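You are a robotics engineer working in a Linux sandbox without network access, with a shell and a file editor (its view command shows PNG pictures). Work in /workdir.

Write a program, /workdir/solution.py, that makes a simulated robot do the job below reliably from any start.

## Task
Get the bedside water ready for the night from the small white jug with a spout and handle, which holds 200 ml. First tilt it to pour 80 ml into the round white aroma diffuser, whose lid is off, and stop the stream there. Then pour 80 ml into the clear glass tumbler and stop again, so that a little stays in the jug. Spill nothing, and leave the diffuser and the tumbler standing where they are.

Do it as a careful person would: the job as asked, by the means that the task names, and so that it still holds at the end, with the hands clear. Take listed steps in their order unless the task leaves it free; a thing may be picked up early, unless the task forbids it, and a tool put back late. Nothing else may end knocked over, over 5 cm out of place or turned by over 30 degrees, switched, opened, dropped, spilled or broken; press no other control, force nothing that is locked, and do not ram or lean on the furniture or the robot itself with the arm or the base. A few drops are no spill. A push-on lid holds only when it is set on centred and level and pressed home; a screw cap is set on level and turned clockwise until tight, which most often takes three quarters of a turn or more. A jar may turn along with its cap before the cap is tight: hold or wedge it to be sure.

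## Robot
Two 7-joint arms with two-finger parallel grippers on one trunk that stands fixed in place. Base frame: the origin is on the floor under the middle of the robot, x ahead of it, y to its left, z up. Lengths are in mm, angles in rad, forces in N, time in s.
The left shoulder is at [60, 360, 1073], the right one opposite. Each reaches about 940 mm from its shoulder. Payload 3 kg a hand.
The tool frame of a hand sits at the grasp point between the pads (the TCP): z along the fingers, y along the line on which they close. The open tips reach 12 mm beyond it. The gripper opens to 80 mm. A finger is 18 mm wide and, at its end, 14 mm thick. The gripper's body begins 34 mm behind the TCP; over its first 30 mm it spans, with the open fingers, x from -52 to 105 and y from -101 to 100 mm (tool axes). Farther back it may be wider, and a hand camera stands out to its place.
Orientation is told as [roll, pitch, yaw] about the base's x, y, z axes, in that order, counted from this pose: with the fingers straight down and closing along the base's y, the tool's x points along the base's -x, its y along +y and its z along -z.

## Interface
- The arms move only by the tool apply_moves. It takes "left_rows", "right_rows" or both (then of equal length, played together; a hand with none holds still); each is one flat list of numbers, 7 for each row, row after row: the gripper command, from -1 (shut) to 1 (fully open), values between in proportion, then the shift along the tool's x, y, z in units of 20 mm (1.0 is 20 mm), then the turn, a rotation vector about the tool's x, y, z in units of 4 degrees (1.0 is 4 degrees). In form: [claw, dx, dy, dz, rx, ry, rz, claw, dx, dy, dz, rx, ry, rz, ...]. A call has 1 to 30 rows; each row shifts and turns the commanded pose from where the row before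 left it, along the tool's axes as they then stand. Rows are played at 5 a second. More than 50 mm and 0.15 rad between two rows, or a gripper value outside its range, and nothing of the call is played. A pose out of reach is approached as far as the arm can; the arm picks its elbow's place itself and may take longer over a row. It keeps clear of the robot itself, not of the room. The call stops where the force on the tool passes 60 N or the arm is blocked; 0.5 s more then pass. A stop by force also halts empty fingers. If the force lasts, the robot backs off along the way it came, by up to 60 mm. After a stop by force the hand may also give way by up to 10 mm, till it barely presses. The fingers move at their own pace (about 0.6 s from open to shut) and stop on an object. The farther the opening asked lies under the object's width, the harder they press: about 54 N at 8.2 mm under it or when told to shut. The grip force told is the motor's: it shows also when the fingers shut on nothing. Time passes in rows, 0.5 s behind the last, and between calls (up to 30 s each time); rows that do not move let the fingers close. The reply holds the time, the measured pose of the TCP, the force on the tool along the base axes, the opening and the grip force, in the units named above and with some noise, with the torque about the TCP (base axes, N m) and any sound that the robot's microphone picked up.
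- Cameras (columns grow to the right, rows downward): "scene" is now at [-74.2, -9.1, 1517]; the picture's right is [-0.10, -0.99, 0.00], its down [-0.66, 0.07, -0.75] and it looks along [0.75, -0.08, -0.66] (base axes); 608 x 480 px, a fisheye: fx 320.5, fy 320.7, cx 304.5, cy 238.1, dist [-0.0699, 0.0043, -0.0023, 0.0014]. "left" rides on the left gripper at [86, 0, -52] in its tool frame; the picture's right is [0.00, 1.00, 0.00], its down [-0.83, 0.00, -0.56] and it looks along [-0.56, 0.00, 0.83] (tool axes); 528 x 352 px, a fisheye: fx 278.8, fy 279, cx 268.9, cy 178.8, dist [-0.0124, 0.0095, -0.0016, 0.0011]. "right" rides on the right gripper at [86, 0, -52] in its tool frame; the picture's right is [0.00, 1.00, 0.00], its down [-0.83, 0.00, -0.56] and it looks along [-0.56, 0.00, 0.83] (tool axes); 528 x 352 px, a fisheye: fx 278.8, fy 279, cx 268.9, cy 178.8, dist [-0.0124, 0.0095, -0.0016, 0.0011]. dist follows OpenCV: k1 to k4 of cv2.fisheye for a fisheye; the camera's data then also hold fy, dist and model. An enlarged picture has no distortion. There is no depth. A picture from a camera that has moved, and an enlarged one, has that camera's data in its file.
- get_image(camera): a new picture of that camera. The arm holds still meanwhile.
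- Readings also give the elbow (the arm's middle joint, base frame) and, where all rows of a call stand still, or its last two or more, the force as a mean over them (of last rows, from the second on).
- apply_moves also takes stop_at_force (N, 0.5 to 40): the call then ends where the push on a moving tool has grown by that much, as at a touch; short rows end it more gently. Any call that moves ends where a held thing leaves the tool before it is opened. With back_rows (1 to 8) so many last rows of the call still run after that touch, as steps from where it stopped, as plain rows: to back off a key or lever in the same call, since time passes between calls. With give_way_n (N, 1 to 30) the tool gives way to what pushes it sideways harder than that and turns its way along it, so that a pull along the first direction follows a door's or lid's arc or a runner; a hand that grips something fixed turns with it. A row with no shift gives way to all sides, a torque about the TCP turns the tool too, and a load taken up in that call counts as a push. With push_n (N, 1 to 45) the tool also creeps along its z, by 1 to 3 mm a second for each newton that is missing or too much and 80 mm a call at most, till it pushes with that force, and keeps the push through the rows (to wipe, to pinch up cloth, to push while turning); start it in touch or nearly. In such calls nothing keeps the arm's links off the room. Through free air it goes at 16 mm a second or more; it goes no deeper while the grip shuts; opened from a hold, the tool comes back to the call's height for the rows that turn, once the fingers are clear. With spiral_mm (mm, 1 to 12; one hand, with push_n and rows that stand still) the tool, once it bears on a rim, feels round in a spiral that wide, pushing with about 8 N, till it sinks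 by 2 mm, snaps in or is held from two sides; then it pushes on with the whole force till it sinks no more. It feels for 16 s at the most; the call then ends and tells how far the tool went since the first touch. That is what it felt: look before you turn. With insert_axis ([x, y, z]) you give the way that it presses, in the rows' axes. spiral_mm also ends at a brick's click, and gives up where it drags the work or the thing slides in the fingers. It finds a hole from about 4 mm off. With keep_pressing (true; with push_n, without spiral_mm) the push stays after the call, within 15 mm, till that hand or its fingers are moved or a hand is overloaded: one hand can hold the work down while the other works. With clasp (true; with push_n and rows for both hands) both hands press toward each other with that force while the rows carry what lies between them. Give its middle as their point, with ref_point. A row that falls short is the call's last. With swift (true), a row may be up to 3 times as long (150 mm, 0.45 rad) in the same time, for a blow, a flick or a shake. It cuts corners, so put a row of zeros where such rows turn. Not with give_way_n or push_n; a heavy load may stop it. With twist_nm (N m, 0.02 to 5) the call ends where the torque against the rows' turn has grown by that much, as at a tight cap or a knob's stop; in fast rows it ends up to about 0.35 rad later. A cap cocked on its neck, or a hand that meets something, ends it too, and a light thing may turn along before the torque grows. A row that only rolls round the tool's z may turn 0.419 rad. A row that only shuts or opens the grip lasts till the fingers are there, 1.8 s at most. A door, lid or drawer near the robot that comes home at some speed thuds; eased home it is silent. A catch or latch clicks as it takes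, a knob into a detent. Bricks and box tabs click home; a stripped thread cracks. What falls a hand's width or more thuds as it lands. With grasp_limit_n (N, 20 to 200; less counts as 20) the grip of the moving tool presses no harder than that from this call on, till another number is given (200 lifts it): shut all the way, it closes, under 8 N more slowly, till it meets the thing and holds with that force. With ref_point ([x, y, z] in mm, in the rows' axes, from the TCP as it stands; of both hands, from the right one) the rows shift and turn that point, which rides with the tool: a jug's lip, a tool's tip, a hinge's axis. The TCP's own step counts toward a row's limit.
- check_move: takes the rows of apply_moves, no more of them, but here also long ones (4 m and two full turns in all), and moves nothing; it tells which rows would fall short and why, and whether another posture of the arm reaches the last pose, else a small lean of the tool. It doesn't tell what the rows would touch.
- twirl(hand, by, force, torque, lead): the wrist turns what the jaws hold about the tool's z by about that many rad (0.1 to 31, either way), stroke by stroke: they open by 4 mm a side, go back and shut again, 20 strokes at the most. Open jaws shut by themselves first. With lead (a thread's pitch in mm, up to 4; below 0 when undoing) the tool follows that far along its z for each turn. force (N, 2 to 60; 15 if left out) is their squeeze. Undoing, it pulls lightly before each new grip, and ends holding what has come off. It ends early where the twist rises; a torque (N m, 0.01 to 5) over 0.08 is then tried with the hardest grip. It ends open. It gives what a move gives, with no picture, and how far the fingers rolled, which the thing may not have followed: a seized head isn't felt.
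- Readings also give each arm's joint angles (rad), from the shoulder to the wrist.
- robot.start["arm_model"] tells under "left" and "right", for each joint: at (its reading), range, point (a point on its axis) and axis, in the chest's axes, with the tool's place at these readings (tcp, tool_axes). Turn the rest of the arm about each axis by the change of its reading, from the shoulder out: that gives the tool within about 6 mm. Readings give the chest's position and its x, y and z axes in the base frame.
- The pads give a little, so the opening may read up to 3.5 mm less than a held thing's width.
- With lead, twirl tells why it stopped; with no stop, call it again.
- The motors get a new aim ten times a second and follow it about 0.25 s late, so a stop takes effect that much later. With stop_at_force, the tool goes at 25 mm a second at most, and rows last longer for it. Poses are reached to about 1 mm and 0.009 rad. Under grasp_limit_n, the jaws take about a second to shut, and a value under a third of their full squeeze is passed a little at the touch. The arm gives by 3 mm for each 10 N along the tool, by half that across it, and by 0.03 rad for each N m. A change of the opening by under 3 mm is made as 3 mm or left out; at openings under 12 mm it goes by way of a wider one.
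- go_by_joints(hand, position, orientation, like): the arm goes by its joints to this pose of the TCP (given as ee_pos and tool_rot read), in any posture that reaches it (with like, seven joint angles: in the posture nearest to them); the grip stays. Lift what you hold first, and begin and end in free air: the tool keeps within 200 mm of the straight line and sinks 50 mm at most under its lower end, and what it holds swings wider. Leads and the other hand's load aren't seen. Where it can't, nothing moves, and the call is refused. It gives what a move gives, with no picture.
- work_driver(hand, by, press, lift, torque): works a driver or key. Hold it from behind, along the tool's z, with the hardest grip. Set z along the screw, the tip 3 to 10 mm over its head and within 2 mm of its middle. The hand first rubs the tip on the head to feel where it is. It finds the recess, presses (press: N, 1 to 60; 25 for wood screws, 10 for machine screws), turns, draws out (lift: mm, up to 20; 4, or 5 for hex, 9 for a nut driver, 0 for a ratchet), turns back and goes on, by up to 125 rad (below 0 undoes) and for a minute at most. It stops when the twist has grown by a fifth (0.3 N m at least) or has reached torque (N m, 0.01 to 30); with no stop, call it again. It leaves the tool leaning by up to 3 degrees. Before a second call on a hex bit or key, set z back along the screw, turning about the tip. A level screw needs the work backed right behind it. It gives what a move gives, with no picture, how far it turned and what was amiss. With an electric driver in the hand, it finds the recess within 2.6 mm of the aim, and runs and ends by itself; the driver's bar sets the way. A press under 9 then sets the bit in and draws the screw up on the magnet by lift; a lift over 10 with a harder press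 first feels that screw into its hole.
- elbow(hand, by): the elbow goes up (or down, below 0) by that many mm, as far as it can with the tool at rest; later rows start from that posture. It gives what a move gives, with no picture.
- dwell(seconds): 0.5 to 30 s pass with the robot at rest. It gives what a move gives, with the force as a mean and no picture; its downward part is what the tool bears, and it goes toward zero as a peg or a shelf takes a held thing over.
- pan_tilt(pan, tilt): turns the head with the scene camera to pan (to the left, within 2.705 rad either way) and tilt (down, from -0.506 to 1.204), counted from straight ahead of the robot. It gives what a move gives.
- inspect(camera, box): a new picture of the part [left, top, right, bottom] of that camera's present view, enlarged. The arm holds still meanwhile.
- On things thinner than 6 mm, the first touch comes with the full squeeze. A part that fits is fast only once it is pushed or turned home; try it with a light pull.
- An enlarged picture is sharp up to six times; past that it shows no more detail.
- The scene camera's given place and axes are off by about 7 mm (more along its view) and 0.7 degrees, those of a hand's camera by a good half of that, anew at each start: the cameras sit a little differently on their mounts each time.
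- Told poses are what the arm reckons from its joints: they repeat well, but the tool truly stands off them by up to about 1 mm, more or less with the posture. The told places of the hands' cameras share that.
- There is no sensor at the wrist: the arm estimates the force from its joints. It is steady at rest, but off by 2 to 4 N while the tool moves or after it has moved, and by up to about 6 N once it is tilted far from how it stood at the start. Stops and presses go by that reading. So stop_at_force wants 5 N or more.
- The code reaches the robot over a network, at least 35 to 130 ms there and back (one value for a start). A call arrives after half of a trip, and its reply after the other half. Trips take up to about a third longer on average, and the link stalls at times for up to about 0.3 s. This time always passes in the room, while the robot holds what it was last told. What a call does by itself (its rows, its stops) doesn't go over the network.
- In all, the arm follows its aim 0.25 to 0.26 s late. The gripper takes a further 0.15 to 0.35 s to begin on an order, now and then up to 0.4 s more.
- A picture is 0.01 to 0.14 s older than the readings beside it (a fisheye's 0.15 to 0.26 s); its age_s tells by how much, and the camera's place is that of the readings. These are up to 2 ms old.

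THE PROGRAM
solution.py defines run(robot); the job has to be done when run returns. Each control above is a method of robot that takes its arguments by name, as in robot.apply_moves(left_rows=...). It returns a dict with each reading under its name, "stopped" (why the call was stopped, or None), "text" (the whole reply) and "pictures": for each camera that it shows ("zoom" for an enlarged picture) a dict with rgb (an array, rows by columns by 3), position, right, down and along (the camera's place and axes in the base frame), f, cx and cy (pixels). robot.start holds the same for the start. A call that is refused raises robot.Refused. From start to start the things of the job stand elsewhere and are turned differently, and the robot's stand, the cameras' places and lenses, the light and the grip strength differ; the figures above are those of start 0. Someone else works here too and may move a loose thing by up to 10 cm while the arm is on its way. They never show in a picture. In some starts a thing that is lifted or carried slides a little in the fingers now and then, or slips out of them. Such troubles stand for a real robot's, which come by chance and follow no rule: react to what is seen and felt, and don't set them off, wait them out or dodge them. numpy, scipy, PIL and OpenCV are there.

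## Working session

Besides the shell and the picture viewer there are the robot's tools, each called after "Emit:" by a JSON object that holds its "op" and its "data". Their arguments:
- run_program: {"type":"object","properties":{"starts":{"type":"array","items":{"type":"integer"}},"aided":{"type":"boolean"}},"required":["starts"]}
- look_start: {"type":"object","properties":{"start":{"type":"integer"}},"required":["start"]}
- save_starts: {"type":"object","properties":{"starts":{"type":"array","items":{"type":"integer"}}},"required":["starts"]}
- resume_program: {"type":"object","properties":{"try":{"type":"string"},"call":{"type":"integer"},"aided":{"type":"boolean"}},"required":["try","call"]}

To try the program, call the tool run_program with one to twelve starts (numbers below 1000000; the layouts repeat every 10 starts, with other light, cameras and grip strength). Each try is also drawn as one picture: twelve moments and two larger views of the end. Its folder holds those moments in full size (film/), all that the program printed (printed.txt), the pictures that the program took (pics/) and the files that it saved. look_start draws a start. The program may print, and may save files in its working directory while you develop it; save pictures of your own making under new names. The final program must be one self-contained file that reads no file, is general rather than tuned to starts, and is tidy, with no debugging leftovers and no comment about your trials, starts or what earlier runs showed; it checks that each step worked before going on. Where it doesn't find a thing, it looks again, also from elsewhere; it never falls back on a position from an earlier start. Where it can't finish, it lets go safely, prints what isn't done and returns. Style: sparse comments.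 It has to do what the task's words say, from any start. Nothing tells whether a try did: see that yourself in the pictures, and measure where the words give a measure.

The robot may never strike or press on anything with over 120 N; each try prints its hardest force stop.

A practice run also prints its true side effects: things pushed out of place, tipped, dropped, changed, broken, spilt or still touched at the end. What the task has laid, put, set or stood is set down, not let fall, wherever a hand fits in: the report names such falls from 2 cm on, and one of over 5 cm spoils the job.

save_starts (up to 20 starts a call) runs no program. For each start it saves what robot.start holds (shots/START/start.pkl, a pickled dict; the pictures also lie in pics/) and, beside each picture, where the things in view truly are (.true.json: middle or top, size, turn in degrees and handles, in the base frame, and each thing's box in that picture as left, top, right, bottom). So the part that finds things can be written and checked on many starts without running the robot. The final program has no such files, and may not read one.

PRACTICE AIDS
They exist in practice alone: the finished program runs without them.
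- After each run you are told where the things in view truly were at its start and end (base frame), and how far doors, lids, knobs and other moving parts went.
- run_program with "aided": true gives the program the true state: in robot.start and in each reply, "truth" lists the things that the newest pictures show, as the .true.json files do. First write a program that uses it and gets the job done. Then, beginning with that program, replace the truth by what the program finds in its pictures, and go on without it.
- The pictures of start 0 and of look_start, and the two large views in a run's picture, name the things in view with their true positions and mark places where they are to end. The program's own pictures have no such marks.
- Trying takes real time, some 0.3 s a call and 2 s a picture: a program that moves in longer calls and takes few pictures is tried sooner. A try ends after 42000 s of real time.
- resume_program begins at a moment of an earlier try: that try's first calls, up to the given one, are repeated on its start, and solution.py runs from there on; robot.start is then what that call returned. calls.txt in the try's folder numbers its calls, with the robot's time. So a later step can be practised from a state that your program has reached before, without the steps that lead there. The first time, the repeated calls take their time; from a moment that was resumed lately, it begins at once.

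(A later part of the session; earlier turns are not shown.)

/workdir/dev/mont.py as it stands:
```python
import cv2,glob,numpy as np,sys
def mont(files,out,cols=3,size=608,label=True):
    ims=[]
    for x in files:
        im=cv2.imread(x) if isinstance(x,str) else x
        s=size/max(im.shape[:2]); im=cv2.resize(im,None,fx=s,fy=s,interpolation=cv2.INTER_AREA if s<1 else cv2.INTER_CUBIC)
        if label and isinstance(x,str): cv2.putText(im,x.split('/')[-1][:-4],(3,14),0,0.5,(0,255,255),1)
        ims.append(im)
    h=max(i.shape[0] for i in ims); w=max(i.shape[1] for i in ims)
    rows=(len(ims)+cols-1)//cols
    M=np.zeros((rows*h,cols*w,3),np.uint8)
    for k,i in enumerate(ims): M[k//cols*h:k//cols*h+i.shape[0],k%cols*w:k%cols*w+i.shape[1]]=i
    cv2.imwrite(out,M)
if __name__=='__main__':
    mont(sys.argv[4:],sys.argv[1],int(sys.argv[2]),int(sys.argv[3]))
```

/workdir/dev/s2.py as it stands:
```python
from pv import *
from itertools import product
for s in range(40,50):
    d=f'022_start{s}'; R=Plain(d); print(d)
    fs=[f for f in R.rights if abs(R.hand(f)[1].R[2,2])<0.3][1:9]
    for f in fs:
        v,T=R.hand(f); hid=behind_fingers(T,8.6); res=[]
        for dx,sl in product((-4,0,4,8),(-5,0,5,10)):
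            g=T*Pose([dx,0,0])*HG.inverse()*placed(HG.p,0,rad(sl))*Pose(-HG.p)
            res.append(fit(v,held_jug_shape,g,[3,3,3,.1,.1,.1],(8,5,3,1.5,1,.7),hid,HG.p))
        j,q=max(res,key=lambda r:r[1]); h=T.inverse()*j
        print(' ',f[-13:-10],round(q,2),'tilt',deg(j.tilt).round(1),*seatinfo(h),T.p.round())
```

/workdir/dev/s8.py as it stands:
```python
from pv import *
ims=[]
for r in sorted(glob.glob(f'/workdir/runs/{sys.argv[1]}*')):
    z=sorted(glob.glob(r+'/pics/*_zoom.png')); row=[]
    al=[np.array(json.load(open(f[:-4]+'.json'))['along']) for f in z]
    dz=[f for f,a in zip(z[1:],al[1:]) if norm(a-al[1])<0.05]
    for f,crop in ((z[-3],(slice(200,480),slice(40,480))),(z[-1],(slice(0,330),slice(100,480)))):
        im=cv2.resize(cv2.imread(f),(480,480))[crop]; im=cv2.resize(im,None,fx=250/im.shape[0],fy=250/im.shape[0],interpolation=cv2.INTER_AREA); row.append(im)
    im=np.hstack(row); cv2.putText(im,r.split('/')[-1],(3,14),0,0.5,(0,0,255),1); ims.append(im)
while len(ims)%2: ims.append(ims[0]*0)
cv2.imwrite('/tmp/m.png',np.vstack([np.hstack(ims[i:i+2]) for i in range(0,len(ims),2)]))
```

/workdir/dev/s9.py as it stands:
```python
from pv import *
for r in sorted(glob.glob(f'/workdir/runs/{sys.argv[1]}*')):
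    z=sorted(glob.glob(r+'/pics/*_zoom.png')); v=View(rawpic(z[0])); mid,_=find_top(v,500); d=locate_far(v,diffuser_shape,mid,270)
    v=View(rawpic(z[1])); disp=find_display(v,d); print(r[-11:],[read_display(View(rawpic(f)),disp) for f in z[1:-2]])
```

View /tmp/m.png

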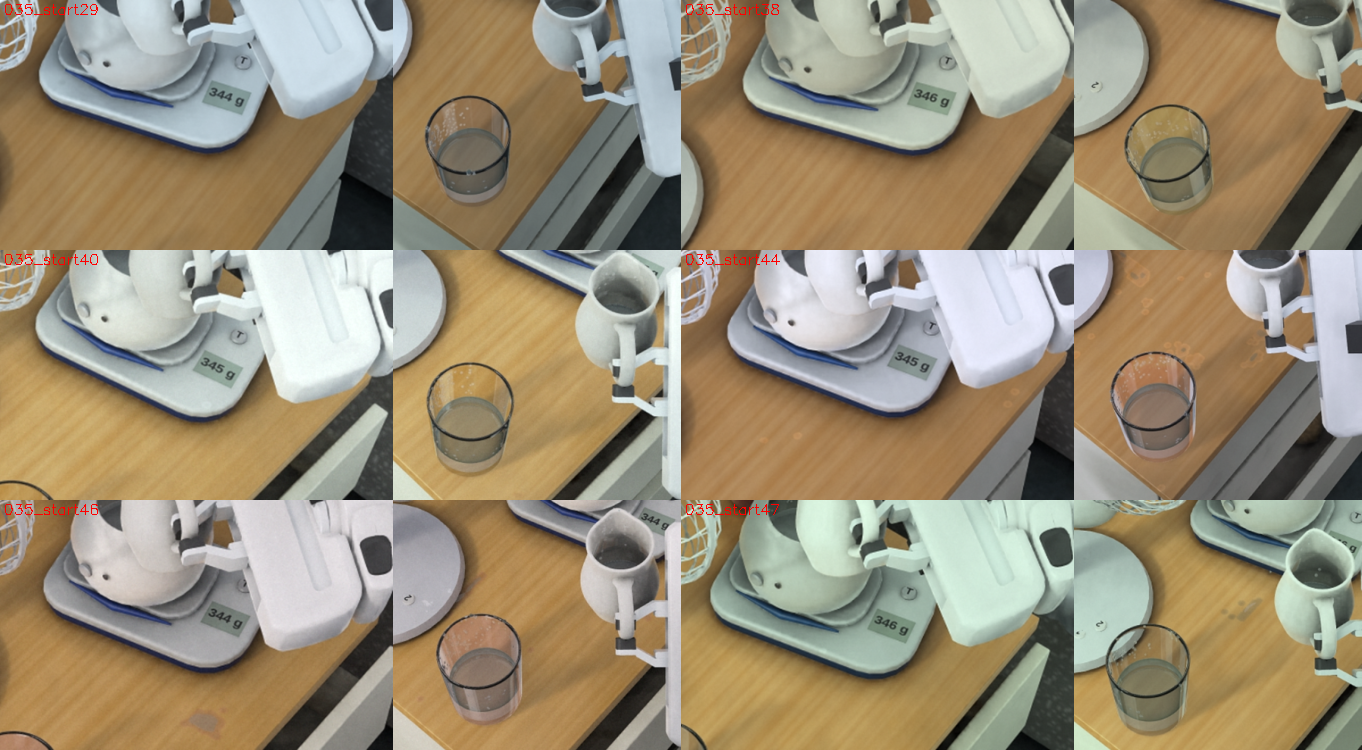

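```bash
cd /workdir && python dev/mont.py /tmp/m.png 3 560 $(for s in 44 47; do ls runs/035_start$s/pics/*_zoom.png | tail -3; done); cd dev; sed -e "s/for s in range(40,50):/for s in map(int,sys.argv[2:]):/" -e "s/d=f'022_start{s}'/d=f'{sys.argv[1]}_start{s}'/" -e 's/\[1:9\]/[2:16]/' s2.py > s10.py; OMP_NUM_THREADS=1 python s10.py 035 44 47
```

```text
035_start44
  038 0.87 tilt -0.8 [64.1  3.3 47.5] [-0.1 -0.9  0.2] [375. -85. 548.]
  040 0.97 tilt -9.3 [63.5  2.7 47. ] [ 0.  -0.3 -0. ] [367. -85. 642.]
  043 0.95 tilt -8.5 [64.   3.4 47.4] [ 0.  -0.6  0.3] [507. -98. 682.]
  045 0.91 tilt 19.3 [63.9  3.2 47.4] [ 0.1 -0.3 -0.2] [516. -96. 701.]
  050 0.97 tilt 55.1 [63.4  2.7 47.1] [ 0.1 -0.1 -0.7] [537. -90. 720.]
  053 0.99 tilt 60.0 [64.3  3.4 47.7] [-0.1 -0.5 -0.4] [543. -89. 723.]
  059 0.96 tilt 25.4 [63.4  2.9 47. ] [ 0.2 -0.2 -0.5] [525. -94. 711.]
  061 0.99 tilt 15.3 [64.3  3.4 47.6] [ 0.3 -0.6 -0.2] [248. -70. 652.]
  064 0.97 tilt 41.8 [65.3  4.4 48.2] [ 0.3 -0.9  0.1] [263. -58. 666.]
  069 0.94 tilt 71.9 [65.2  4.5 48.1] [ 0.4 -0.9  0. ] [291. -29. 696.]
  071 0.95 tilt 78.1 [64.   3.3 47.5] [ 0.4 -0.5 -0.3] [297. -23. 698.]
  075 0.99 tilt 24.7 [65.4  4.5 48.2] [ 0.4 -1.1  0.1] [267. -52. 676.]
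  080 0.85 tilt -0.6 [65.2  4.4 48.2] [ 0.2 -1.2  0.4] [373. -85. 556.]
  085 0.64 tilt 5.9 [59.   4.2 40.7] [-2.5  7.2 -1.6] [ 374. -108.  546.]
035_start47
  038 1.0 tilt -1.0 [64.   3.6 47.3] [-0.6 -1.1  0.2] [ 400. -171.  538.]
  040 0.98 tilt -6.5 [63.1  2.9 46.8] [-0.4  0.4 -0. ] [ 395. -172.  634.]
  043 0.99 tilt -8.3 [63.1  2.9 46.9] [-0.4  0.3 -0.1] [ 532. -192.  674.]
  045 0.96 tilt 18.5 [63.8  3.5 47.3] [-0.5  0.2  0.2] [ 540. -191.  690.]
  050 0.96 tilt 55.4 [63.2  2.8 46.9] [-0.6  0.3  0. ] [ 564. -185.  711.]
  053 0.97 tilt 60.8 [63.2  2.9 46.8] [-0.5  0.3 -0.1] [ 569. -185.  714.]
  059 0.99 tilt 24.9 [63.9  3.5 47.4] [-0.5 -0.1  0.3] [ 550. -189.  701.]
  061 0.99 tilt 15.8 [63.5  2.2 47.1] [-1.9  0.2 -2. ] [ 339. -111.  641.]
  064 0.95 tilt 42.6 [63.3  2.1 47. ] [-1.8  0.2 -1.8] [352. -97. 656.]
  069 0.93 tilt 72.6 [63.1  2.  46.9] [-1.7  0.  -1.9] [381. -68. 686.]
  071 0.95 tilt 77.9 [65.6  4.3 48.3] [-1.9 -1.  -1.2] [387. -61. 688.]
  075 0.97 tilt 24.8 [65.5  4.  48.2] [-2.1 -0.9 -1.2] [358. -90. 666.]
  080 0.95 tilt -0.6 [64.4  3.2 47.7] [-2.1 -0.7 -1.5] [ 400. -171.  548.]
  085 0.61 tilt 9.5 [59.2  3.4 41.3] [-1.7  8.8  0.1] [ 398. -195.  539.]
```

View /tmp/m.png

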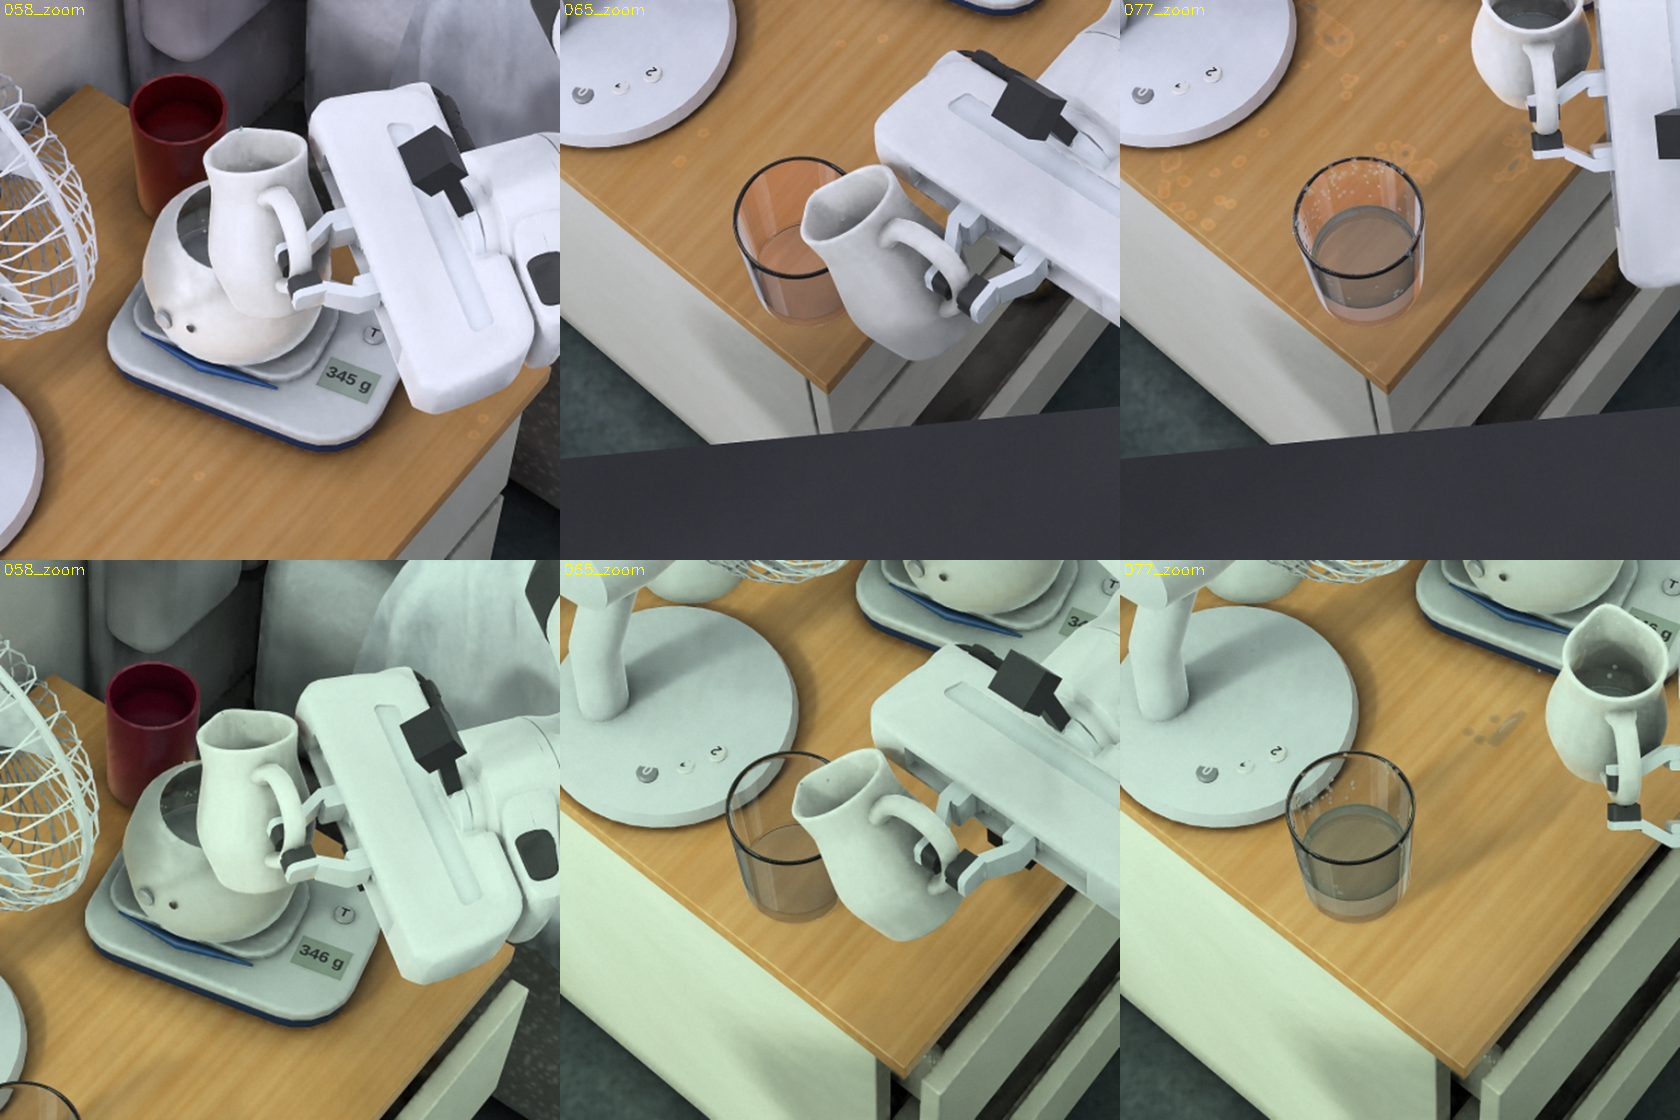

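```bash
cd /workdir/dev; OMP_NUM_THREADS=1 python s10.py 035 29 38 40 46 | awk '/start/{print;n=0;next}{n++; if(n<=4||n==8||n==11)print}' | cut -c1-75; cd ..; md5sum solution.py
```

```text
eaca6906c07b974fb7bc36a00e8ddb9e  solution.pyTraceback (most recent call last):
  File "/workdir/dev/s10.py", line 4, in <module>
    d=f'{sys.argv[1]}_start{s}'; R=Plain(d); print(d)
                                   ~~~~~^^^
  File "/workdir/dev/pv.py", line 55, in __init__
    s.d=f'/workdir/runs/{d}/pics/'; st=pickle.load(open(f"/workdir/shots/{d.split('start')[1]}/start.pkl",'rb'))
                                                   ~~~~^^^^^^^^^^^^^^^^^^^^^^^^^^^^^^^^^^^^^^^^^^^^^^^^^^^^^^^^
FileNotFoundError: [Errno 2] No such file or directory: '/workdir/shots/29/start.pkl'
```

Emit:
{"op": "run_program", "data": {"starts": [50,51,52,53,54,55,56,57,58,59]}}

```text
start 50: the program ran to its end; ended at 138 s after 82 calls; force stops 0; side effects: none; picture: runs/036_start50/film.png
truly, at the start (base frame, mm): milk jug middle [459.0, -158.0, 550.0], turned 40.0 degrees; aroma diffuser middle [634.0, -213.0, 576.0], turned -140.0 degrees; tumbler middle [390.0, -72.0, 546.0], turned 136.0 degrees; fan head middle [614.0, -18.0, 722.0], turned to -0.0 degrees (shut 0.0, open 25.0); fan rotor middle [626.0, -32.0, 722.0], turned to -0.0 degrees (shut 0.0, open 360.0); parcel scale tare button middle [596.0, -302.0, 524.0], slid to -0.0 (shut 0.0, open 3.0); desk fan plug middle [642.0, 169.0, 590.0], turned -50.0 degrees; fan off button middle [508.0, 45.0, 523.0], slid to -0.0 (shut 0.0, open 3.0); parcel scale middle [615.0, -226.0, 516.0], turned -126.0 degrees; fan high button middle [514.0, -2.0, 523.0], slid to -0.0 (shut 0.0, open 3.0); desk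 fan middle [563.0, 25.0, 589.0], turned 40.0 degrees
truly, at the end (base frame, mm): milk jug middle [454.0, -161.0, 550.0], turned 41.0 degrees; aroma diffuser middle [634.0, -213.0, 576.0], turned -140.0 degrees; tumbler middle [390.0, -72.0, 546.0], turned 136.0 degrees; fan rotor middle [626.0, -32.0, 722.0], turned to -0.0 degrees (shut 0.0, open 360.0); fan head middle [614.0, -18.0, 722.0], turned to -0.0 degrees (shut 0.0, open 25.0); parcel scale tare button middle [596.0, -302.0, 524.0], slid to -0.0 (shut 0.0, open 3.0); parcel scale middle [615.0, -226.0, 516.0], turned -126.0 degrees; jar candle middle [769.0, -197.0, 548.0], turned -140.0 degrees
truly, parts that move: fan head turns from 0 (shut) to 25 (open) degrees: -0 at the start, -0 to -0 on the way, -0 at the end; fan rotor turns from 0 (shut) to 360 (open) degrees: -0 at the start, -0 to -0 on the way, -0 at the end; parcel scale tare button slides from 0 (shut) to 3 (open) mm: -0 at the start, -0 to -0 on the way, -0 at the end; fan off button slides from 0 (shut) to 3 (open) mm: -0 at the start, -0 to -0 on the way, -0 at the end; fan high button slides from 0 (shut) to 3 (open) mm: -0 at the start, -0 to -0 on the way, -0 at the end; aroma diffuser power button slides from 0 (shut) to 3 (open) mm: -0 at the start, -0 to -0 on the way, -0 at the end; top bedside drawer slides from 0 (shut) to 292 (open) mm: 41.3 at the start, 41.3 to 41.3 on the way, 41.3 at the end; middle bedside drawer slides from 0 (shut) to 292 (open) mm: 0 at the start, 0 to 0 on the way, 0 at the end
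The level in the tumbler shows about 74 ml
Done: 81 of 80 ml poured into the diffuser
Done: 82 of 80 ml poured into the tumbler

start 51: the program ran to its end; ended at 131 s after 82 calls; force stops 0; side effects: none; picture: runs/036_start51/film.png
truly, at the start (base frame, mm): milk jug middle [428.0, 13.0, 550.0], turned -136.0 degrees; aroma diffuser middle [619.0, -37.0, 576.0], turned -134.0 degrees; tumbler middle [317.0, 66.0, 546.0], turned -58.0 degrees; fan head middle [576.0, 154.0, 722.0], turned to -0.0 degrees (shut 0.0, open 25.0); fan rotor middle [589.0, 142.0, 722.0], turned to -0.0 degrees (shut 0.0, open 360.0); parcel scale tare button middle [592.0, -129.0, 524.0], slid to -0.0 (shut 0.0, open 3.0); parcel scale middle [601.0, -52.0, 515.0], turned -120.0 degrees; jar candle middle [750.0, -5.0, 548.0], turned -134.0 degrees; desk fan plug middle [581.0, 344.0, 590.0], turned -44.0 degrees; fan off button middle [462.0, 204.0, 523.0], slid to -0.0 (shut 0.0, open 3.0); fan low button middle [466.0, 179.0, 523.0], slid to -0.0 (shut 0.0, open 3.0); fan high button middle [474.0, 158.0, 523.0], slid to -0.0 (shut 0.0, open 3.0); desk fan middle [519.0, 191.0, 589.0], turned 46.0 degrees
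truly, at the end (base frame, mm): milk jug middle [427.0, 13.0, 550.0], turned -136.0 degrees; aroma diffuser middle [619.0, -37.0, 576.0], turned -134.0 degrees; tumbler middle [317.0, 66.0, 546.0], turned -58.0 degrees; fan head middle [576.0, 154.0, 722.0], turned to -0.0 degrees (shut 0.0, open 25.0); fan rotor middle [589.0, 142.0, 722.0], turned to -0.0 degrees (shut 0.0, open 360.0); plush cushion middle [872.0, -646.0, 796.0]; parcel scale tare button middle [592.0, -129.0, 524.0], slid to -0.0 (shut 0.0, open 3.0)
truly, parts that move: fan head turns from 0 (shut) to 25 (open) degrees: -0 at the start, -0 to -0 on the way, -0 at the end; fan rotor turns from 0 (shut) to 360 (open) degrees: -0 at the start, -0 to -0 on the way, -0 at the end; parcel scale tare button slides from 0 (shut) to 3 (open) mm: -0 at the start, -0 to -0 on the way, -0 at the end; fan off button slides from 0 (shut) to 3 (open) mm: -0 at the start, -0 to -0 on the way, -0 at the end; fan low button slides from 0 (shut) to 3 (open) mm: -0 at the start, -0 to -0 on the way, -0 at the end; fan high button slides from 0 (shut) to 3 (open) mm: -0 at the start, -0 to -0 on the way, -0 at the end; aroma diffuser power button slides from 0 (shut) to 3 (open) mm: -0 at the start, -0 to -0 on the way, -0 at the end; top bedside drawer slides from 0 (shut) to 292 (open) mm: 0 at the start, 0 to 0 on the way, 0 at the end
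The level in the tumbler shows about 82 ml
Done: 81 of 80 ml poured into the diffuser
Done: 79 of 80 ml poured into the tumbler

start 52: the program ran to its end; ended at 135 s after 85 calls; force stops 0; side effects: none; picture: runs/036_start52/film.png
truly, at the start (base frame, mm): milk jug middle [437.0, -14.0, 554.0], turned 41.0 degrees; aroma diffuser middle [614.0, -65.0, 580.0], turned -139.0 degrees; tumbler middle [346.0, 59.0, 550.0], turned -73.0 degrees; fan head middle [589.0, 130.0, 726.0], turned to -0.0 degrees (shut 0.0, open 25.0); fan rotor middle [601.0, 116.0, 726.0], turned to -0.0 degrees (shut 0.0, open 360.0); parcel scale tare button middle [578.0, -154.0, 528.0], slid to -0.0 (shut 0.0, open 3.0); parcel scale middle [595.0, -78.0, 519.0], turned -125.0 degrees; desk fan plug middle [613.0, 318.0, 594.0], turned -49.0 degrees; fan low button middle [483.0, 165.0, 527.0], slid to -0.0 (shut 0.0, open 3.0); fan off button middle [481.0, 190.0, 527.0], slid to -0.0 (shut 0.0, open 3.0); fan high button middle [488.0, 143.0, 527.0], slid to -0.0 (shut 0.0, open 3.0); desk fan middle [536.0, 172.0, 592.0], turned 41.0 degrees; jar candle middle [748.0, -46.0, 551.0], turned -139.0 degrees
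truly, at the end (base frame, mm): milk jug middle [438.0, -14.0, 554.0], turned 41.0 degrees; aroma diffuser middle [614.0, -65.0, 580.0], turned -139.0 degrees; tumbler middle [346.0, 59.0, 550.0], turned -73.0 degrees; fan head middle [589.0, 130.0, 726.0], turned to -0.0 degrees (shut 0.0, open 25.0); fan rotor middle [601.0, 116.0, 726.0], turned to -0.0 degrees (shut 0.0, open 360.0); parcel scale tare button middle [578.0, -154.0, 528.0], slid to -0.0 (shut 0.0, open 3.0); plush cushion middle [808.0, -695.0, 800.0]
truly, parts that move: fan head turns from 0 (shut) to 25 (open) degrees: -0 at the start, -0 to -0 on the way, -0 at the end; fan rotor turns from 0 (shut) to 360 (open) degrees: -0 at the start, -0 to -0 on the way, -0 at the end; parcel scale tare button slides from 0 (shut) to 3 (open) mm: -0 at the start, -0 to -0 on the way, -0 at the end; fan low button slides from 0 (shut) to 3 (open) mm: -0 at the start, -0 to -0 on the way, -0 at the end; fan off button slides from 0 (shut) to 3 (open) mm: -0 at the start, -0 to -0 on the way, -0 at the end; fan high button slides from 0 (shut) to 3 (open) mm: -0 at the start, -0 to -0 on the way, -0 at the end; aroma diffuser power button slides from 0 (shut) to 3 (open) mm: -0 at the start, -0 to -0 on the way, -0 at the end; top bedside drawer slides from 0 (shut) to 292 (open) mm: 50.1 at the start, 50.1 to 50.1 on the way, 50.1 at the end
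The level in the tumbler shows about 74 ml
Done: 84 of 80 ml poured into the diffuser
Done: 81 of 80 ml poured into the tumbler

start 53: the program ran to its end; ended at 137 s after 82 calls; force stops 0; side effects: none; picture: runs/036_start53/film.png
truly, at the start (base frame, mm): milk jug middle [477.0, -36.0, 549.0], turned 41.0 degrees; aroma diffuser middle [654.0, -86.0, 575.0], turned -139.0 degrees; tumbler middle [402.0, 70.0, 545.0], turned -81.0 degrees; fan head middle [629.0, 108.0, 721.0], turned to -0.0 degrees (shut 0.0, open 25.0); fan rotor middle [641.0, 94.0, 721.0], turned to -0.0 degrees (shut 0.0, open 360.0); desk fan plug middle [652.0, 296.0, 590.0], turned -49.0 degrees; fan off button middle [520.0, 168.0, 523.0], slid to -0.0 (shut 0.0, open 3.0); parcel scale tare button middle [618.0, -176.0, 524.0], slid to -0.0 (shut 0.0, open 3.0); aroma diffuser power button middle [619.0, -31.0, 575.0], slid to -0.0 (shut 0.0, open 3.0); desk fan middle [576.0, 150.0, 588.0], turned 41.0 degrees; fan low button middle [522.0, 143.0, 523.0], slid to -0.0 (shut 0.0, open 3.0); fan high button middle [528.0, 122.0, 523.0], slid to -0.0 (shut 0.0, open 3.0); desk fan cord middle [614.0, 273.0, 516.0]; parcel scale middle [634.0, -100.0, 515.0], turned -125.0 degrees; jar candle middle [788.0, -67.0, 547.0], turned -139.0 degrees; diffuser lid middle [715.0, 119.0, 519.0], turned -139.0 degrees
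truly, at the end (base frame, mm): milk jug middle [477.0, -35.0, 549.0], turned 41.0 degrees; aroma diffuser middle [654.0, -86.0, 575.0], turned -139.0 degrees; tumbler middle [402.0, 70.0, 545.0], turned -81.0 degrees; parcel scale tare button middle [618.0, -176.0, 524.0], slid to -0.0 (shut 0.0, open 3.0); fan head middle [629.0, 108.0, 721.0], turned to -0.0 degrees (shut 0.0, open 25.0); fan rotor middle [641.0, 94.0, 721.0], turned to -0.0 degrees (shut 0.0, open 360.0)
truly, parts that move: fan head turns from 0 (shut) to 25 (open) degrees: -0 at the start, -0 to -0 on the way, -0 at the end; fan rotor turns from 0 (shut) to 360 (open) degrees: -0 at the start, -0 to -0 on the way, -0 at the end; fan off button slides from 0 (shut) to 3 (open) mm: -0 at the start, -0 to -0 on the way, -0 at the end; parcel scale tare button slides from 0 (shut) to 3 (open) mm: -0 at the start, -0 to -0 on the way, -0 at the end; aroma diffuser power button slides from 0 (shut) to 3 (open) mm: -0 at the start, -0 to -0 on the way, -0 at the end; fan low button slides from 0 (shut) to 3 (open) mm: -0 at the start, -0 to -0 on the way, -0 at the end; fan high button slides from 0 (shut) to 3 (open) mm: -0 at the start, -0 to -0 on the way, -0 at the end; top bedside drawer slides from 0 (shut) to 292 (open) mm: 0 at the start, 0 to 0 on the way, 0 at the end
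The level in the tumbler shows about 81 ml
Done: 81 of 80 ml poured into the diffuser
Done: 80 of 80 ml poured into the tumbler

start 54: the program ran to its end; ended at 125 s after 82 calls; force stops 0; side effects: none; picture: runs/036_start54/film.png
truly, at the start (base frame, mm): milk jug middle [452.0, -38.0, 551.0], turned -125.0 degrees; aroma diffuser middle [638.0, -62.0, 577.0], turned -134.0 degrees; tumbler middle [347.0, 34.0, 547.0], turned 46.0 degrees; fan head middle [597.0, 129.0, 723.0], turned to -0.0 degrees (shut 0.0, open 25.0); fan rotor middle [610.0, 116.0, 723.0], turned to -0.0 degrees (shut 0.0, open 360.0); desk fan plug middle [604.0, 319.0, 592.0], turned -44.0 degrees; desk fan middle [541.0, 167.0, 590.0], turned 46.0 degrees; fan off button middle [484.0, 180.0, 524.0], slid to -0.0 (shut 0.0, open 3.0); fan high button middle [495.0, 134.0, 524.0], slid to -0.0 (shut 0.0, open 3.0); desk fan cord middle [568.0, 293.0, 518.0]; diffuser lid middle [682.0, 148.0, 521.0], turned -134.0 degrees; parcel scale tare button middle [610.0, -155.0, 525.0], slid to -0.0 (shut 0.0, open 3.0)
truly, at the end (base frame, mm): milk jug middle [452.0, -38.0, 551.0], turned -125.0 degrees; aroma diffuser middle [638.0, -62.0, 577.0], turned -134.0 degrees; tumbler middle [347.0, 34.0, 547.0], turned 46.0 degrees; fan head middle [597.0, 129.0, 723.0], turned to -0.0 degrees (shut 0.0, open 25.0); fan rotor middle [610.0, 116.0, 723.0], turned to -0.0 degrees (shut 0.0, open 360.0); parcel scale tare button middle [610.0, -155.0, 525.0], slid to -0.0 (shut 0.0, open 3.0)
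truly, parts that move: fan head turns from 0 (shut) to 25 (open) degrees: -0 at the start, -0 to -0 on the way, -0 at the end; fan rotor turns from 0 (shut) to 360 (open) degrees: -0 at the start, -0 to -0 on the way, -0 at the end; fan off button slides from 0 (shut) to 3 (open) mm: -0 at the start, -0 to -0 on the way, -0 at the end; fan high button slides from 0 (shut) to 3 (open) mm: -0 at the start, -0 to -0 on the way, -0 at the end; parcel scale tare button slides from 0 (shut) to 3 (open) mm: -0 at the start, -0 to -0 on the way, -0 at the end; aroma diffuser power button slides from 0 (shut) to 3 (open) mm: -0 at the start, -0 to -0 on the way, -0 at the end; top bedside drawer slides from 0 (shut) to 292 (open) mm: 0 at the start, 0 to 0 on the way, 0 at the end; fan low button slides from 0 (shut) to 3 (open) mm: -0 at the start, -0 to -0 on the way, -0 at the end
The level in the tumbler could not be seen
Done: 81 of 80 ml poured into the diffuser
Done: 79 of 80 ml poured into the tumbler

start 55: the program ran to its end; ended at 125 s after 82 calls; force stops 0; side effects: none; picture: runs/036_start55/film.png
truly, at the start (base frame, mm): milk jug middle [453.0, -109.0, 542.0], turned -121.0 degrees; aroma diffuser middle [642.0, -157.0, 568.0], turned -140.0 degrees; tumbler middle [421.0, 2.0, 538.0], turned -140.0 degrees; fan head middle [622.0, 37.0, 714.0], turned to -0.0 degrees (shut 0.0, open 25.0); fan rotor middle [634.0, 23.0, 714.0], turned to -0.0 degrees (shut 0.0, open 360.0); desk fan plug middle [649.0, 225.0, 582.0], turned -50.0 degrees; parcel scale tare button middle [605.0, -246.0, 516.0], slid to -0.0 (shut 0.0, open 3.0); desk fan middle [570.0, 81.0, 581.0], turned 40.0 degrees; fan off button middle [515.0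, 100.0, 515.0], slid to -0.0 (shut 0.0, open 3.0); fan low button middle [516.0, 75.0, 515.0], slid to -0.0 (shut 0.0, open 3.0); fan high button middle [521.0, 53.0, 515.0], slid to -0.0 (shut 0.0, open 3.0); parcel scale middle [623.0, -170.0, 508.0], turned -126.0 degrees; desk fan cord middle [611.0, 203.0, 509.0]; diffuser lid middle [709.0, 47.0, 512.0], turned -140.0 degrees
truly, at the end (base frame, mm): milk jug middle [454.0, -109.0, 542.0], turned -121.0 degrees; aroma diffuser middle [642.0, -157.0, 568.0], turned -140.0 degrees; tumbler middle [421.0, 2.0, 538.0], turned -140.0 degrees; parcel scale tare button middle [605.0, -246.0, 516.0], slid to -0.0 (shut 0.0, open 3.0); fan rotor middle [634.0, 23.0, 714.0], turned to -0.0 degrees (shut 0.0, open 360.0); fan head middle [622.0, 37.0, 714.0], turned to -0.0 degrees (shut 0.0, open 25.0); parcel scale middle [623.0, -170.0, 508.0], turned -126.0 degrees
truly, parts that move: fan head turns from 0 (shut) to 25 (open) degrees: -0 at the start, -0 to -0 on the way, -0 at the end; fan rotor turns from 0 (shut) to 360 (open) degrees: -0 at the start, -0 to -0 on the way, -0 at the end; parcel scale tare button slides from 0 (shut) to 3 (open) mm: -0 at the start, -0 to -0 on the way, -0 at the end; fan off button slides from 0 (shut) to 3 (open) mm: -0 at the start, -0 to -0 on the way, -0 at the end; fan low button slides from 0 (shut) to 3 (open) mm: -0 at the start, -0 to -0 on the way, -0 at the end; fan high button slides from 0 (shut) to 3 (open) mm: -0 at the start, -0 to -0 on the way, -0 at the end; aroma diffuser power button slides from 0 (shut) to 3 (open) mm: -0 at the start, -0 to -0 on the way, -0 at the end; top bedside drawer slides from 0 (shut) to 292 (open) mm: 34.6 at the start, 34.6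 to 34.6 on the way, 34.6 at the end
The level in the tumbler shows about 76 ml
Done: 81 of 80 ml poured into the diffuser
Done: 81 of 80 ml poured into the tumbler

start 56: the program ran to its end; ended at 134 s after 82 calls; force stops 0; side effects: none; picture: runs/036_start56/film.png
truly, at the start (base frame, mm): milk jug middle [482.0, -26.0, 553.0], turned 44.0 degrees; aroma diffuser middle [662.0, -66.0, 579.0], turned -136.0 degrees; tumbler middle [419.0, 58.0, 549.0], turned 137.0 degrees; fan head middle [626.0, 126.0, 725.0], turned to -0.0 degrees (shut 0.0, open 25.0); fan rotor middle [639.0, 113.0, 725.0], turned to -0.0 degrees (shut 0.0, open 360.0); desk fan plug middle [638.0, 315.0, 593.0], turned -46.0 degrees; desk fan middle [571.0, 165.0, 592.0], turned 44.0 degrees; fan off button middle [514.0, 180.0, 526.0], slid to -0.0 (shut 0.0, open 3.0); fan high button middle [524.0, 134.0, 526.0], slid to -0.0 (shut 0.0, open 3.0); desk fan cord middle [602.0, 290.0, 519.0]; diffuser lid middle [712.0, 142.0, 523.0], turned -136.0 degrees; parcel scale tare button middle [631.0, -158.0, 527.0], slid to -0.0 (shut 0.0, open 3.0)
truly, at the end (base frame, mm): milk jug middle [483.0, -25.0, 553.0], turned 44.0 degrees; aroma diffuser middle [662.0, -66.0, 579.0], turned -136.0 degrees; tumbler middle [419.0, 58.0, 549.0], turned 137.0 degrees; fan head middle [626.0, 126.0, 725.0], turned to -0.0 degrees (shut 0.0, open 25.0); fan rotor middle [639.0, 113.0, 725.0], turned to -0.0 degrees (shut 0.0, open 360.0); parcel scale tare button middle [631.0, -158.0, 527.0], slid to -0.0 (shut 0.0, open 3.0)
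truly, parts that move: fan head turns from 0 (shut) to 25 (open) degrees: -0 at the start, -0 to -0 on the way, -0 at the end; fan rotor turns from 0 (shut) to 360 (open) degrees: -0 at the start, -0 to -0 on the way, -0 at the end; fan off button slides from 0 (shut) to 3 (open) mm: -0 at the start, -0 to -0 on the way, -0 at the end; fan high button slides from 0 (shut) to 3 (open) mm: -0 at the start, -0 to -0 on the way, -0 at the end; parcel scale tare button slides from 0 (shut) to 3 (open) mm: -0 at the start, -0 to -0 on the way, -0 at the end; aroma diffuser power button slides from 0 (shut) to 3 (open) mm: -0 at the start, -0 to -0 on the way, -0 at the end; top bedside drawer slides from 0 (shut) to 292 (open) mm: 47.7 at the start, 47.7 to 47.7 on the way, 47.7 at the end; middle bedside drawer slides from 0 (shut) to 292 (open) mm: 0 at the start, 0 to 0 on the way, 0 at the end
The level in the tumbler shows about 77 ml
Done: 79 of 80 ml poured into the diffuser
Done: 80 of 80 ml poured into the tumbler

start 57: the program ran to its end; ended at 134 s after 82 calls; force stops 0; side effects: none; picture: runs/036_start57/film.png
truly, at the start (base frame, mm): milk jug middle [483.0, -121.0, 542.0], turned 45.0 degrees; aroma diffuser middle [663.0, -160.0, 568.0], turned -135.0 degrees; tumbler middle [438.0, -8.0, 538.0], turned 129.0 degrees; fan head middle [625.0, 32.0, 714.0], turned to -0.0 degrees (shut 0.0, open 25.0); fan rotor middle [638.0, 19.0, 714.0], turned to -0.0 degrees (shut 0.0, open 360.0); desk fan plug middle [635.0, 222.0, 583.0], turned -45.0 degrees; desk fan middle [569.0, 71.0, 581.0], turned 45.0 degrees; fan off button middle [513.0, 85.0, 515.0], slid to -0.0 (shut 0.0, open 3.0); fan low button middle [516.0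, 60.0, 515.0], slid to -0.0 (shut 0.0, open 3.0); desk fan cord middle [599.0, 196.0, 509.0]; fan high button middle [523.0, 39.0, 515.0], slid to -0.0 (shut 0.0, open 3.0); parcel scale tare button middle [633.0, -252.0, 516.0], slid to -0.0 (shut 0.0, open 3.0); diffuser lid middle [711.0, 50.0, 512.0], turned -135.0 degrees; parcel scale middle [645.0, -174.0, 508.0], turned -121.0 degrees
truly, at the end (base frame, mm): milk jug middle [483.0, -120.0, 542.0], turned 47.0 degrees; aroma diffuser middle [663.0, -160.0, 568.0], turned -135.0 degrees; tumbler middle [438.0, -8.0, 538.0], turned 129.0 degrees; parcel scale tare button middle [633.0, -252.0, 516.0], slid to -0.0 (shut 0.0, open 3.0); fan rotor middle [638.0, 19.0, 714.0], turned to -0.0 degrees (shut 0.0, open 360.0); fan head middle [625.0, 32.0, 714.0], turned to -0.0 degrees (shut 0.0, open 25.0); parcel scale middle [645.0, -174.0, 508.0], turned -121.0 degrees
truly, parts that move: fan head turns from 0 (shut) to 25 (open) degrees: -0 at the start, -0 to -0 on the way, -0 at the end; fan rotor turns from 0 (shut) to 360 (open) degrees: -0 at the start, -0 to -0 on the way, -0 at the end; fan off button slides from 0 (shut) to 3 (open) mm: -0 at the start, -0 to -0 on the way, -0 at the end; fan low button slides from 0 (shut) to 3 (open) mm: -0 at the start, -0 to -0 on the way, -0 at the end; fan high button slides from 0 (shut) to 3 (open) mm: -0 at the start, -0 to -0 on the way, -0 at the end; parcel scale tare button slides from 0 (shut) to 3 (open) mm: -0 at the start, -0 to -0 on the way, -0 at the end; aroma diffuser power button slides from 0 (shut) to 3 (open) mm: -0 at the start, -0 to -0 on the way, -0 at the end; top bedside drawer slides from 0 (shut) to 292 (open) mm: 33 at the start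, 33 to 33 on the way, 33 at the end
The level in the tumbler shows about 79 ml
Done: 80 of 80 ml poured into the diffuser
Done: 81 of 80 ml poured into the tumbler

start 58: the program ran to its end; ended at 134 s after 81 calls; force stops 0; side effects: none; picture: runs/036_start58/film.png
truly, at the start (base frame, mm): milk jug middle [470.0, 28.0, 542.0], turned 52.0 degrees; aroma diffuser middle [653.0, 11.0, 568.0], turned -128.0 degrees; tumbler middle [384.0, 110.0, 538.0], turned -5.0 degrees; fan head middle [592.0, 198.0, 714.0], turned to -0.0 degrees (shut 0.0, open 25.0); fan rotor middle [607.0, 186.0, 714.0], turned to -0.0 degrees (shut 0.0, open 360.0); desk fan plug middle [580.0, 387.0, 582.0], turned -38.0 degrees; desk fan middle [533.0, 229.0, 580.0], turned 52.0 degrees; fan high button middle [491.0, 192.0, 515.0], slid to -0.0 (shut 0.0, open 3.0); fan off button middle [475.0, 237.0, 515.0], slid to -0.0 (shut 0.0, open 3.0); parcel scale tare button middle [634.0, -83.0, 516.0], slid to -0.0 (shut 0.0, open 3.0); desk fan cord middle [547.0, 357.0, 508.0]
truly, at the end (base frame, mm): milk jug middle [470.0, 28.0, 542.0], turned 52.0 degrees; aroma diffuser middle [653.0, 11.0, 568.0], turned -128.0 degrees; tumbler middle [384.0, 110.0, 538.0], turned -5.0 degrees; fan head middle [592.0, 198.0, 714.0], turned to -0.0 degrees (shut 0.0, open 25.0); fan rotor middle [607.0, 186.0, 714.0], turned to -0.0 degrees (shut 0.0, open 360.0)
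truly, parts that move: fan head turns from 0 (shut) to 25 (open) degrees: -0 at the start, -0 to -0 on the way, -0 at the end; fan rotor turns from 0 (shut) to 360 (open) degrees: -0 at the start, -0 to -0 on the way, -0 at the end; fan high button slides from 0 (shut) to 3 (open) mm: -0 at the start, -0 to -0 on the way, -0 at the end; fan off button slides from 0 (shut) to 3 (open) mm: -0 at the start, -0 to -0 on the way, -0 at the end; parcel scale tare button slides from 0 (shut) to 3 (open) mm: -0 at the start, -0 to -0 on the way, -0 at the end; aroma diffuser power button slides from 0 (shut) to 3 (open) mm: -0 at the start, -0 to -0 on the way, -0 at the end; top bedside drawer slides from 0 (shut) to 292 (open) mm: 53.4 at the start, 53.4 to 53.4 on the way, 53.4 at the end; fan low button slides from 0 (shut) to 3 (open) mm: -0 at the start, -0 to -0 on the way, -0 at the end
The level in the tumbler shows about 77 ml
Done: 80 of 80 ml poured into the diffuser
Done: 80 of 80 ml poured into the tumbler

start 59: the program ran to its end; ended at 152 s after 91 calls; force stops 0; side effects: none; picture: runs/036_start59/film.png
truly, at the start (base frame, mm): milk jug middle [459.0, -29.0, 551.0], turned 50.0 degrees; aroma diffuser middle [641.0, -53.0, 577.0], turned -130.0 degrees; tumbler middle [356.0, 23.0, 547.0], turned -70.0 degrees; fan head middle [587.0, 136.0, 723.0], turned to -0.0 degrees (shut 0.0, open 25.0); fan rotor middle [601.0, 124.0, 723.0], turned to -0.0 degrees (shut 0.0, open 360.0); desk fan plug middle [582.0, 325.0, 591.0], turned -40.0 degrees; parcel scale tare button middle [619.0, -147.0, 525.0], slid to -0.0 (shut 0.0, open 3.0); desk fan middle [529.0, 169.0, 589.0], turned 50.0 degrees; fan off button middle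 [471.0, 179.0, 524.0], slid to -0.0 (shut 0.0, open 3.0); fan low button middle [477.0, 154.0, 524.0], slid to -0.0 (shut 0.0, open 3.0); fan high button middle [485.0, 134.0, 524.0], slid to -0.0 (shut 0.0, open 3.0); parcel scale middle [624.0, -69.0, 516.0], turned -116.0 degrees; desk fan cord middle [548.0, 297.0, 517.0]
truly, at the end (base frame, mm): milk jug middle [459.0, -29.0, 551.0], turned 49.0 degrees; aroma diffuser middle [641.0, -53.0, 577.0], turned -130.0 degrees; tumbler middle [356.0, 23.0, 547.0], turned -70.0 degrees; fan head middle [587.0, 136.0, 723.0], turned to -0.0 degrees (shut 0.0, open 25.0); fan rotor middle [601.0, 124.0, 723.0], turned to -0.0 degrees (shut 0.0, open 360.0); parcel scale tare button middle [619.0, -147.0, 525.0], slid to -0.0 (shut 0.0, open 3.0)
truly, parts that move: fan head turns from 0 (shut) to 25 (open) degrees: -0 at the start, -0 to -0 on the way, -0 at the end; fan rotor turns from 0 (shut) to 360 (open) degrees: -0 at the start, -0 to -0 on the way, -0 at the end; parcel scale tare button slides from 0 (shut) to 3 (open) mm: -0 at the start, -0 to -0 on the way, -0 at the end; fan off button slides from 0 (shut) to 3 (open) mm: -0 at the start, -0 to -0 on the way, -0 at the end; fan low button slides from 0 (shut) to 3 (open) mm: -0 at the start, -0 to -0 on the way, -0 at the end; fan high button slides from 0 (shut) to 3 (open) mm: -0 at the start, -0 to -0 on the way, -0 at the end; aroma diffuser power button slides from 0 (shut) to 3 (open) mm: -0 at the start, -0 to -0 on the way, -0 at the end; top bedside drawer slides from 0 (shut) to 292 (open) mm: 0 at the start, 0 to 0 on the way, 0 at the end
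The level in the tumbler shows about 74 ml
Done: 85 of 80 ml poured into the diffuser
Done: 81 of 80 ml poured into the tumbler
```

```bash
cd /workdir/dev && python s8.py 036; OMP_NUM_THREADS=1 python s9.py 036
```

```text
036_start50 [264, 264, 264, 322, 342, 345]
036_start51 [264, 264, 264, 320, 343, 345]
036_start52 [264, 264, 264, 319, 335, 347, 348]
036_start53 [264, 264, 264, 319, 342, 345]
036_start54 [264, 264, 264, 318, 343, 345]
036_start55 [264, 264, 264, 321, 342, 345]
036_start56 [264, 264, 264, 319, 342, 343]
036_start57 [264, 264, 264, 318, 342, 344]
036_start58 [264, 264, 264, 321, 342, 344]
036_start59 [264, 264, 264, 330, 347, 349]
```

View /tmp/m.png

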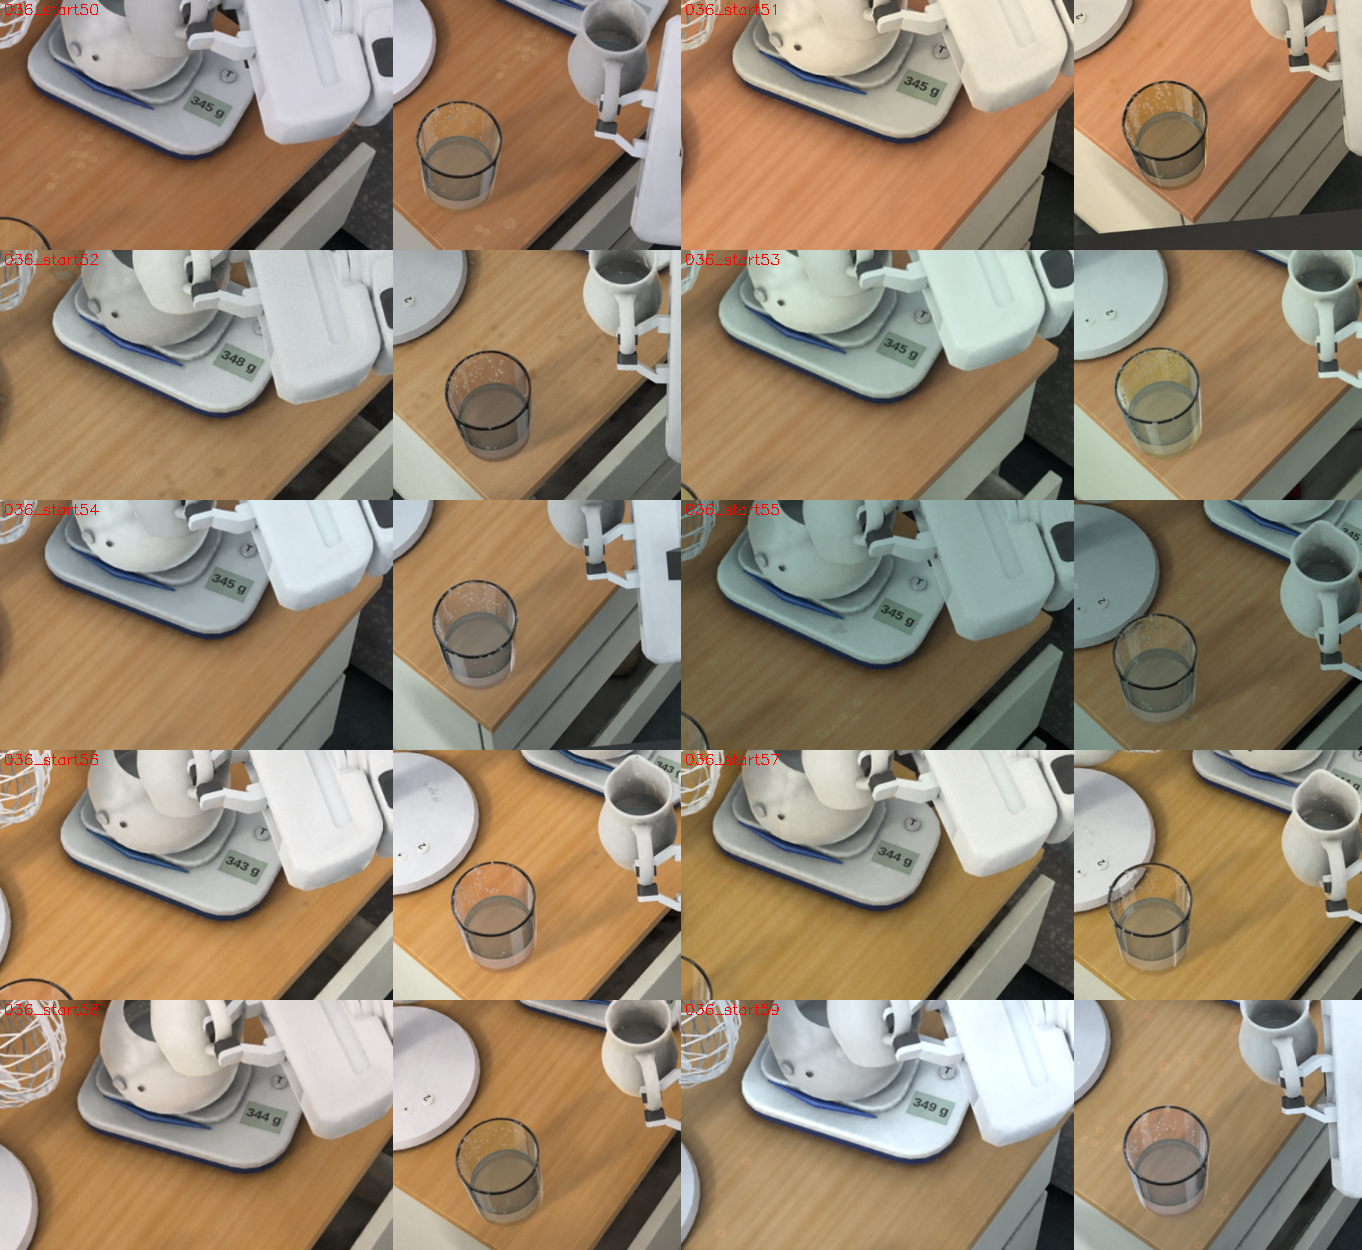

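Emit:
{"op": "save_starts", "data": {"starts": [29,38,50,51,52,53,54,55,56,57,58,59]}}

```text
shots/29: start.pkl, pics/000_scene.true.json, pics/000_right.true.json, pics/000_left.true.json
shots/38: start.pkl, pics/000_scene.true.json, pics/000_right.true.json, pics/000_left.true.json
shots/50: start.pkl, pics/000_scene.true.json, pics/000_right.true.json, pics/000_left.true.json
shots/51: start.pkl, pics/000_scene.true.json, pics/000_right.true.json, pics/000_left.true.json
shots/52: start.pkl, pics/000_scene.true.json, pics/000_right.true.json, pics/000_left.true.json
shots/53: start.pkl, pics/000_scene.true.json, pics/000_right.true.json, pics/000_left.true.json
shots/54: start.pkl, pics/000_scene.true.json, pics/000_right.true.json, pics/000_left.true.json
shots/55: start.pkl, pics/000_scene.true.json, pics/000_right.true.json, pics/000_left.true.json
shots/56: start.pkl, pics/000_scene.true.json, pics/000_right.true.json, pics/000_left.true.json
shots/57: start.pkl, pics/000_scene.true.json, pics/000_right.true.json, pics/000_left.true.json
shots/58: start.pkl, pics/000_scene.true.json, pics/000_right.true.json, pics/000_left.true.json
shots/59: start.pkl, pics/000_scene.true.json, pics/000_right.true.json, pics/000_left.true.json
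```

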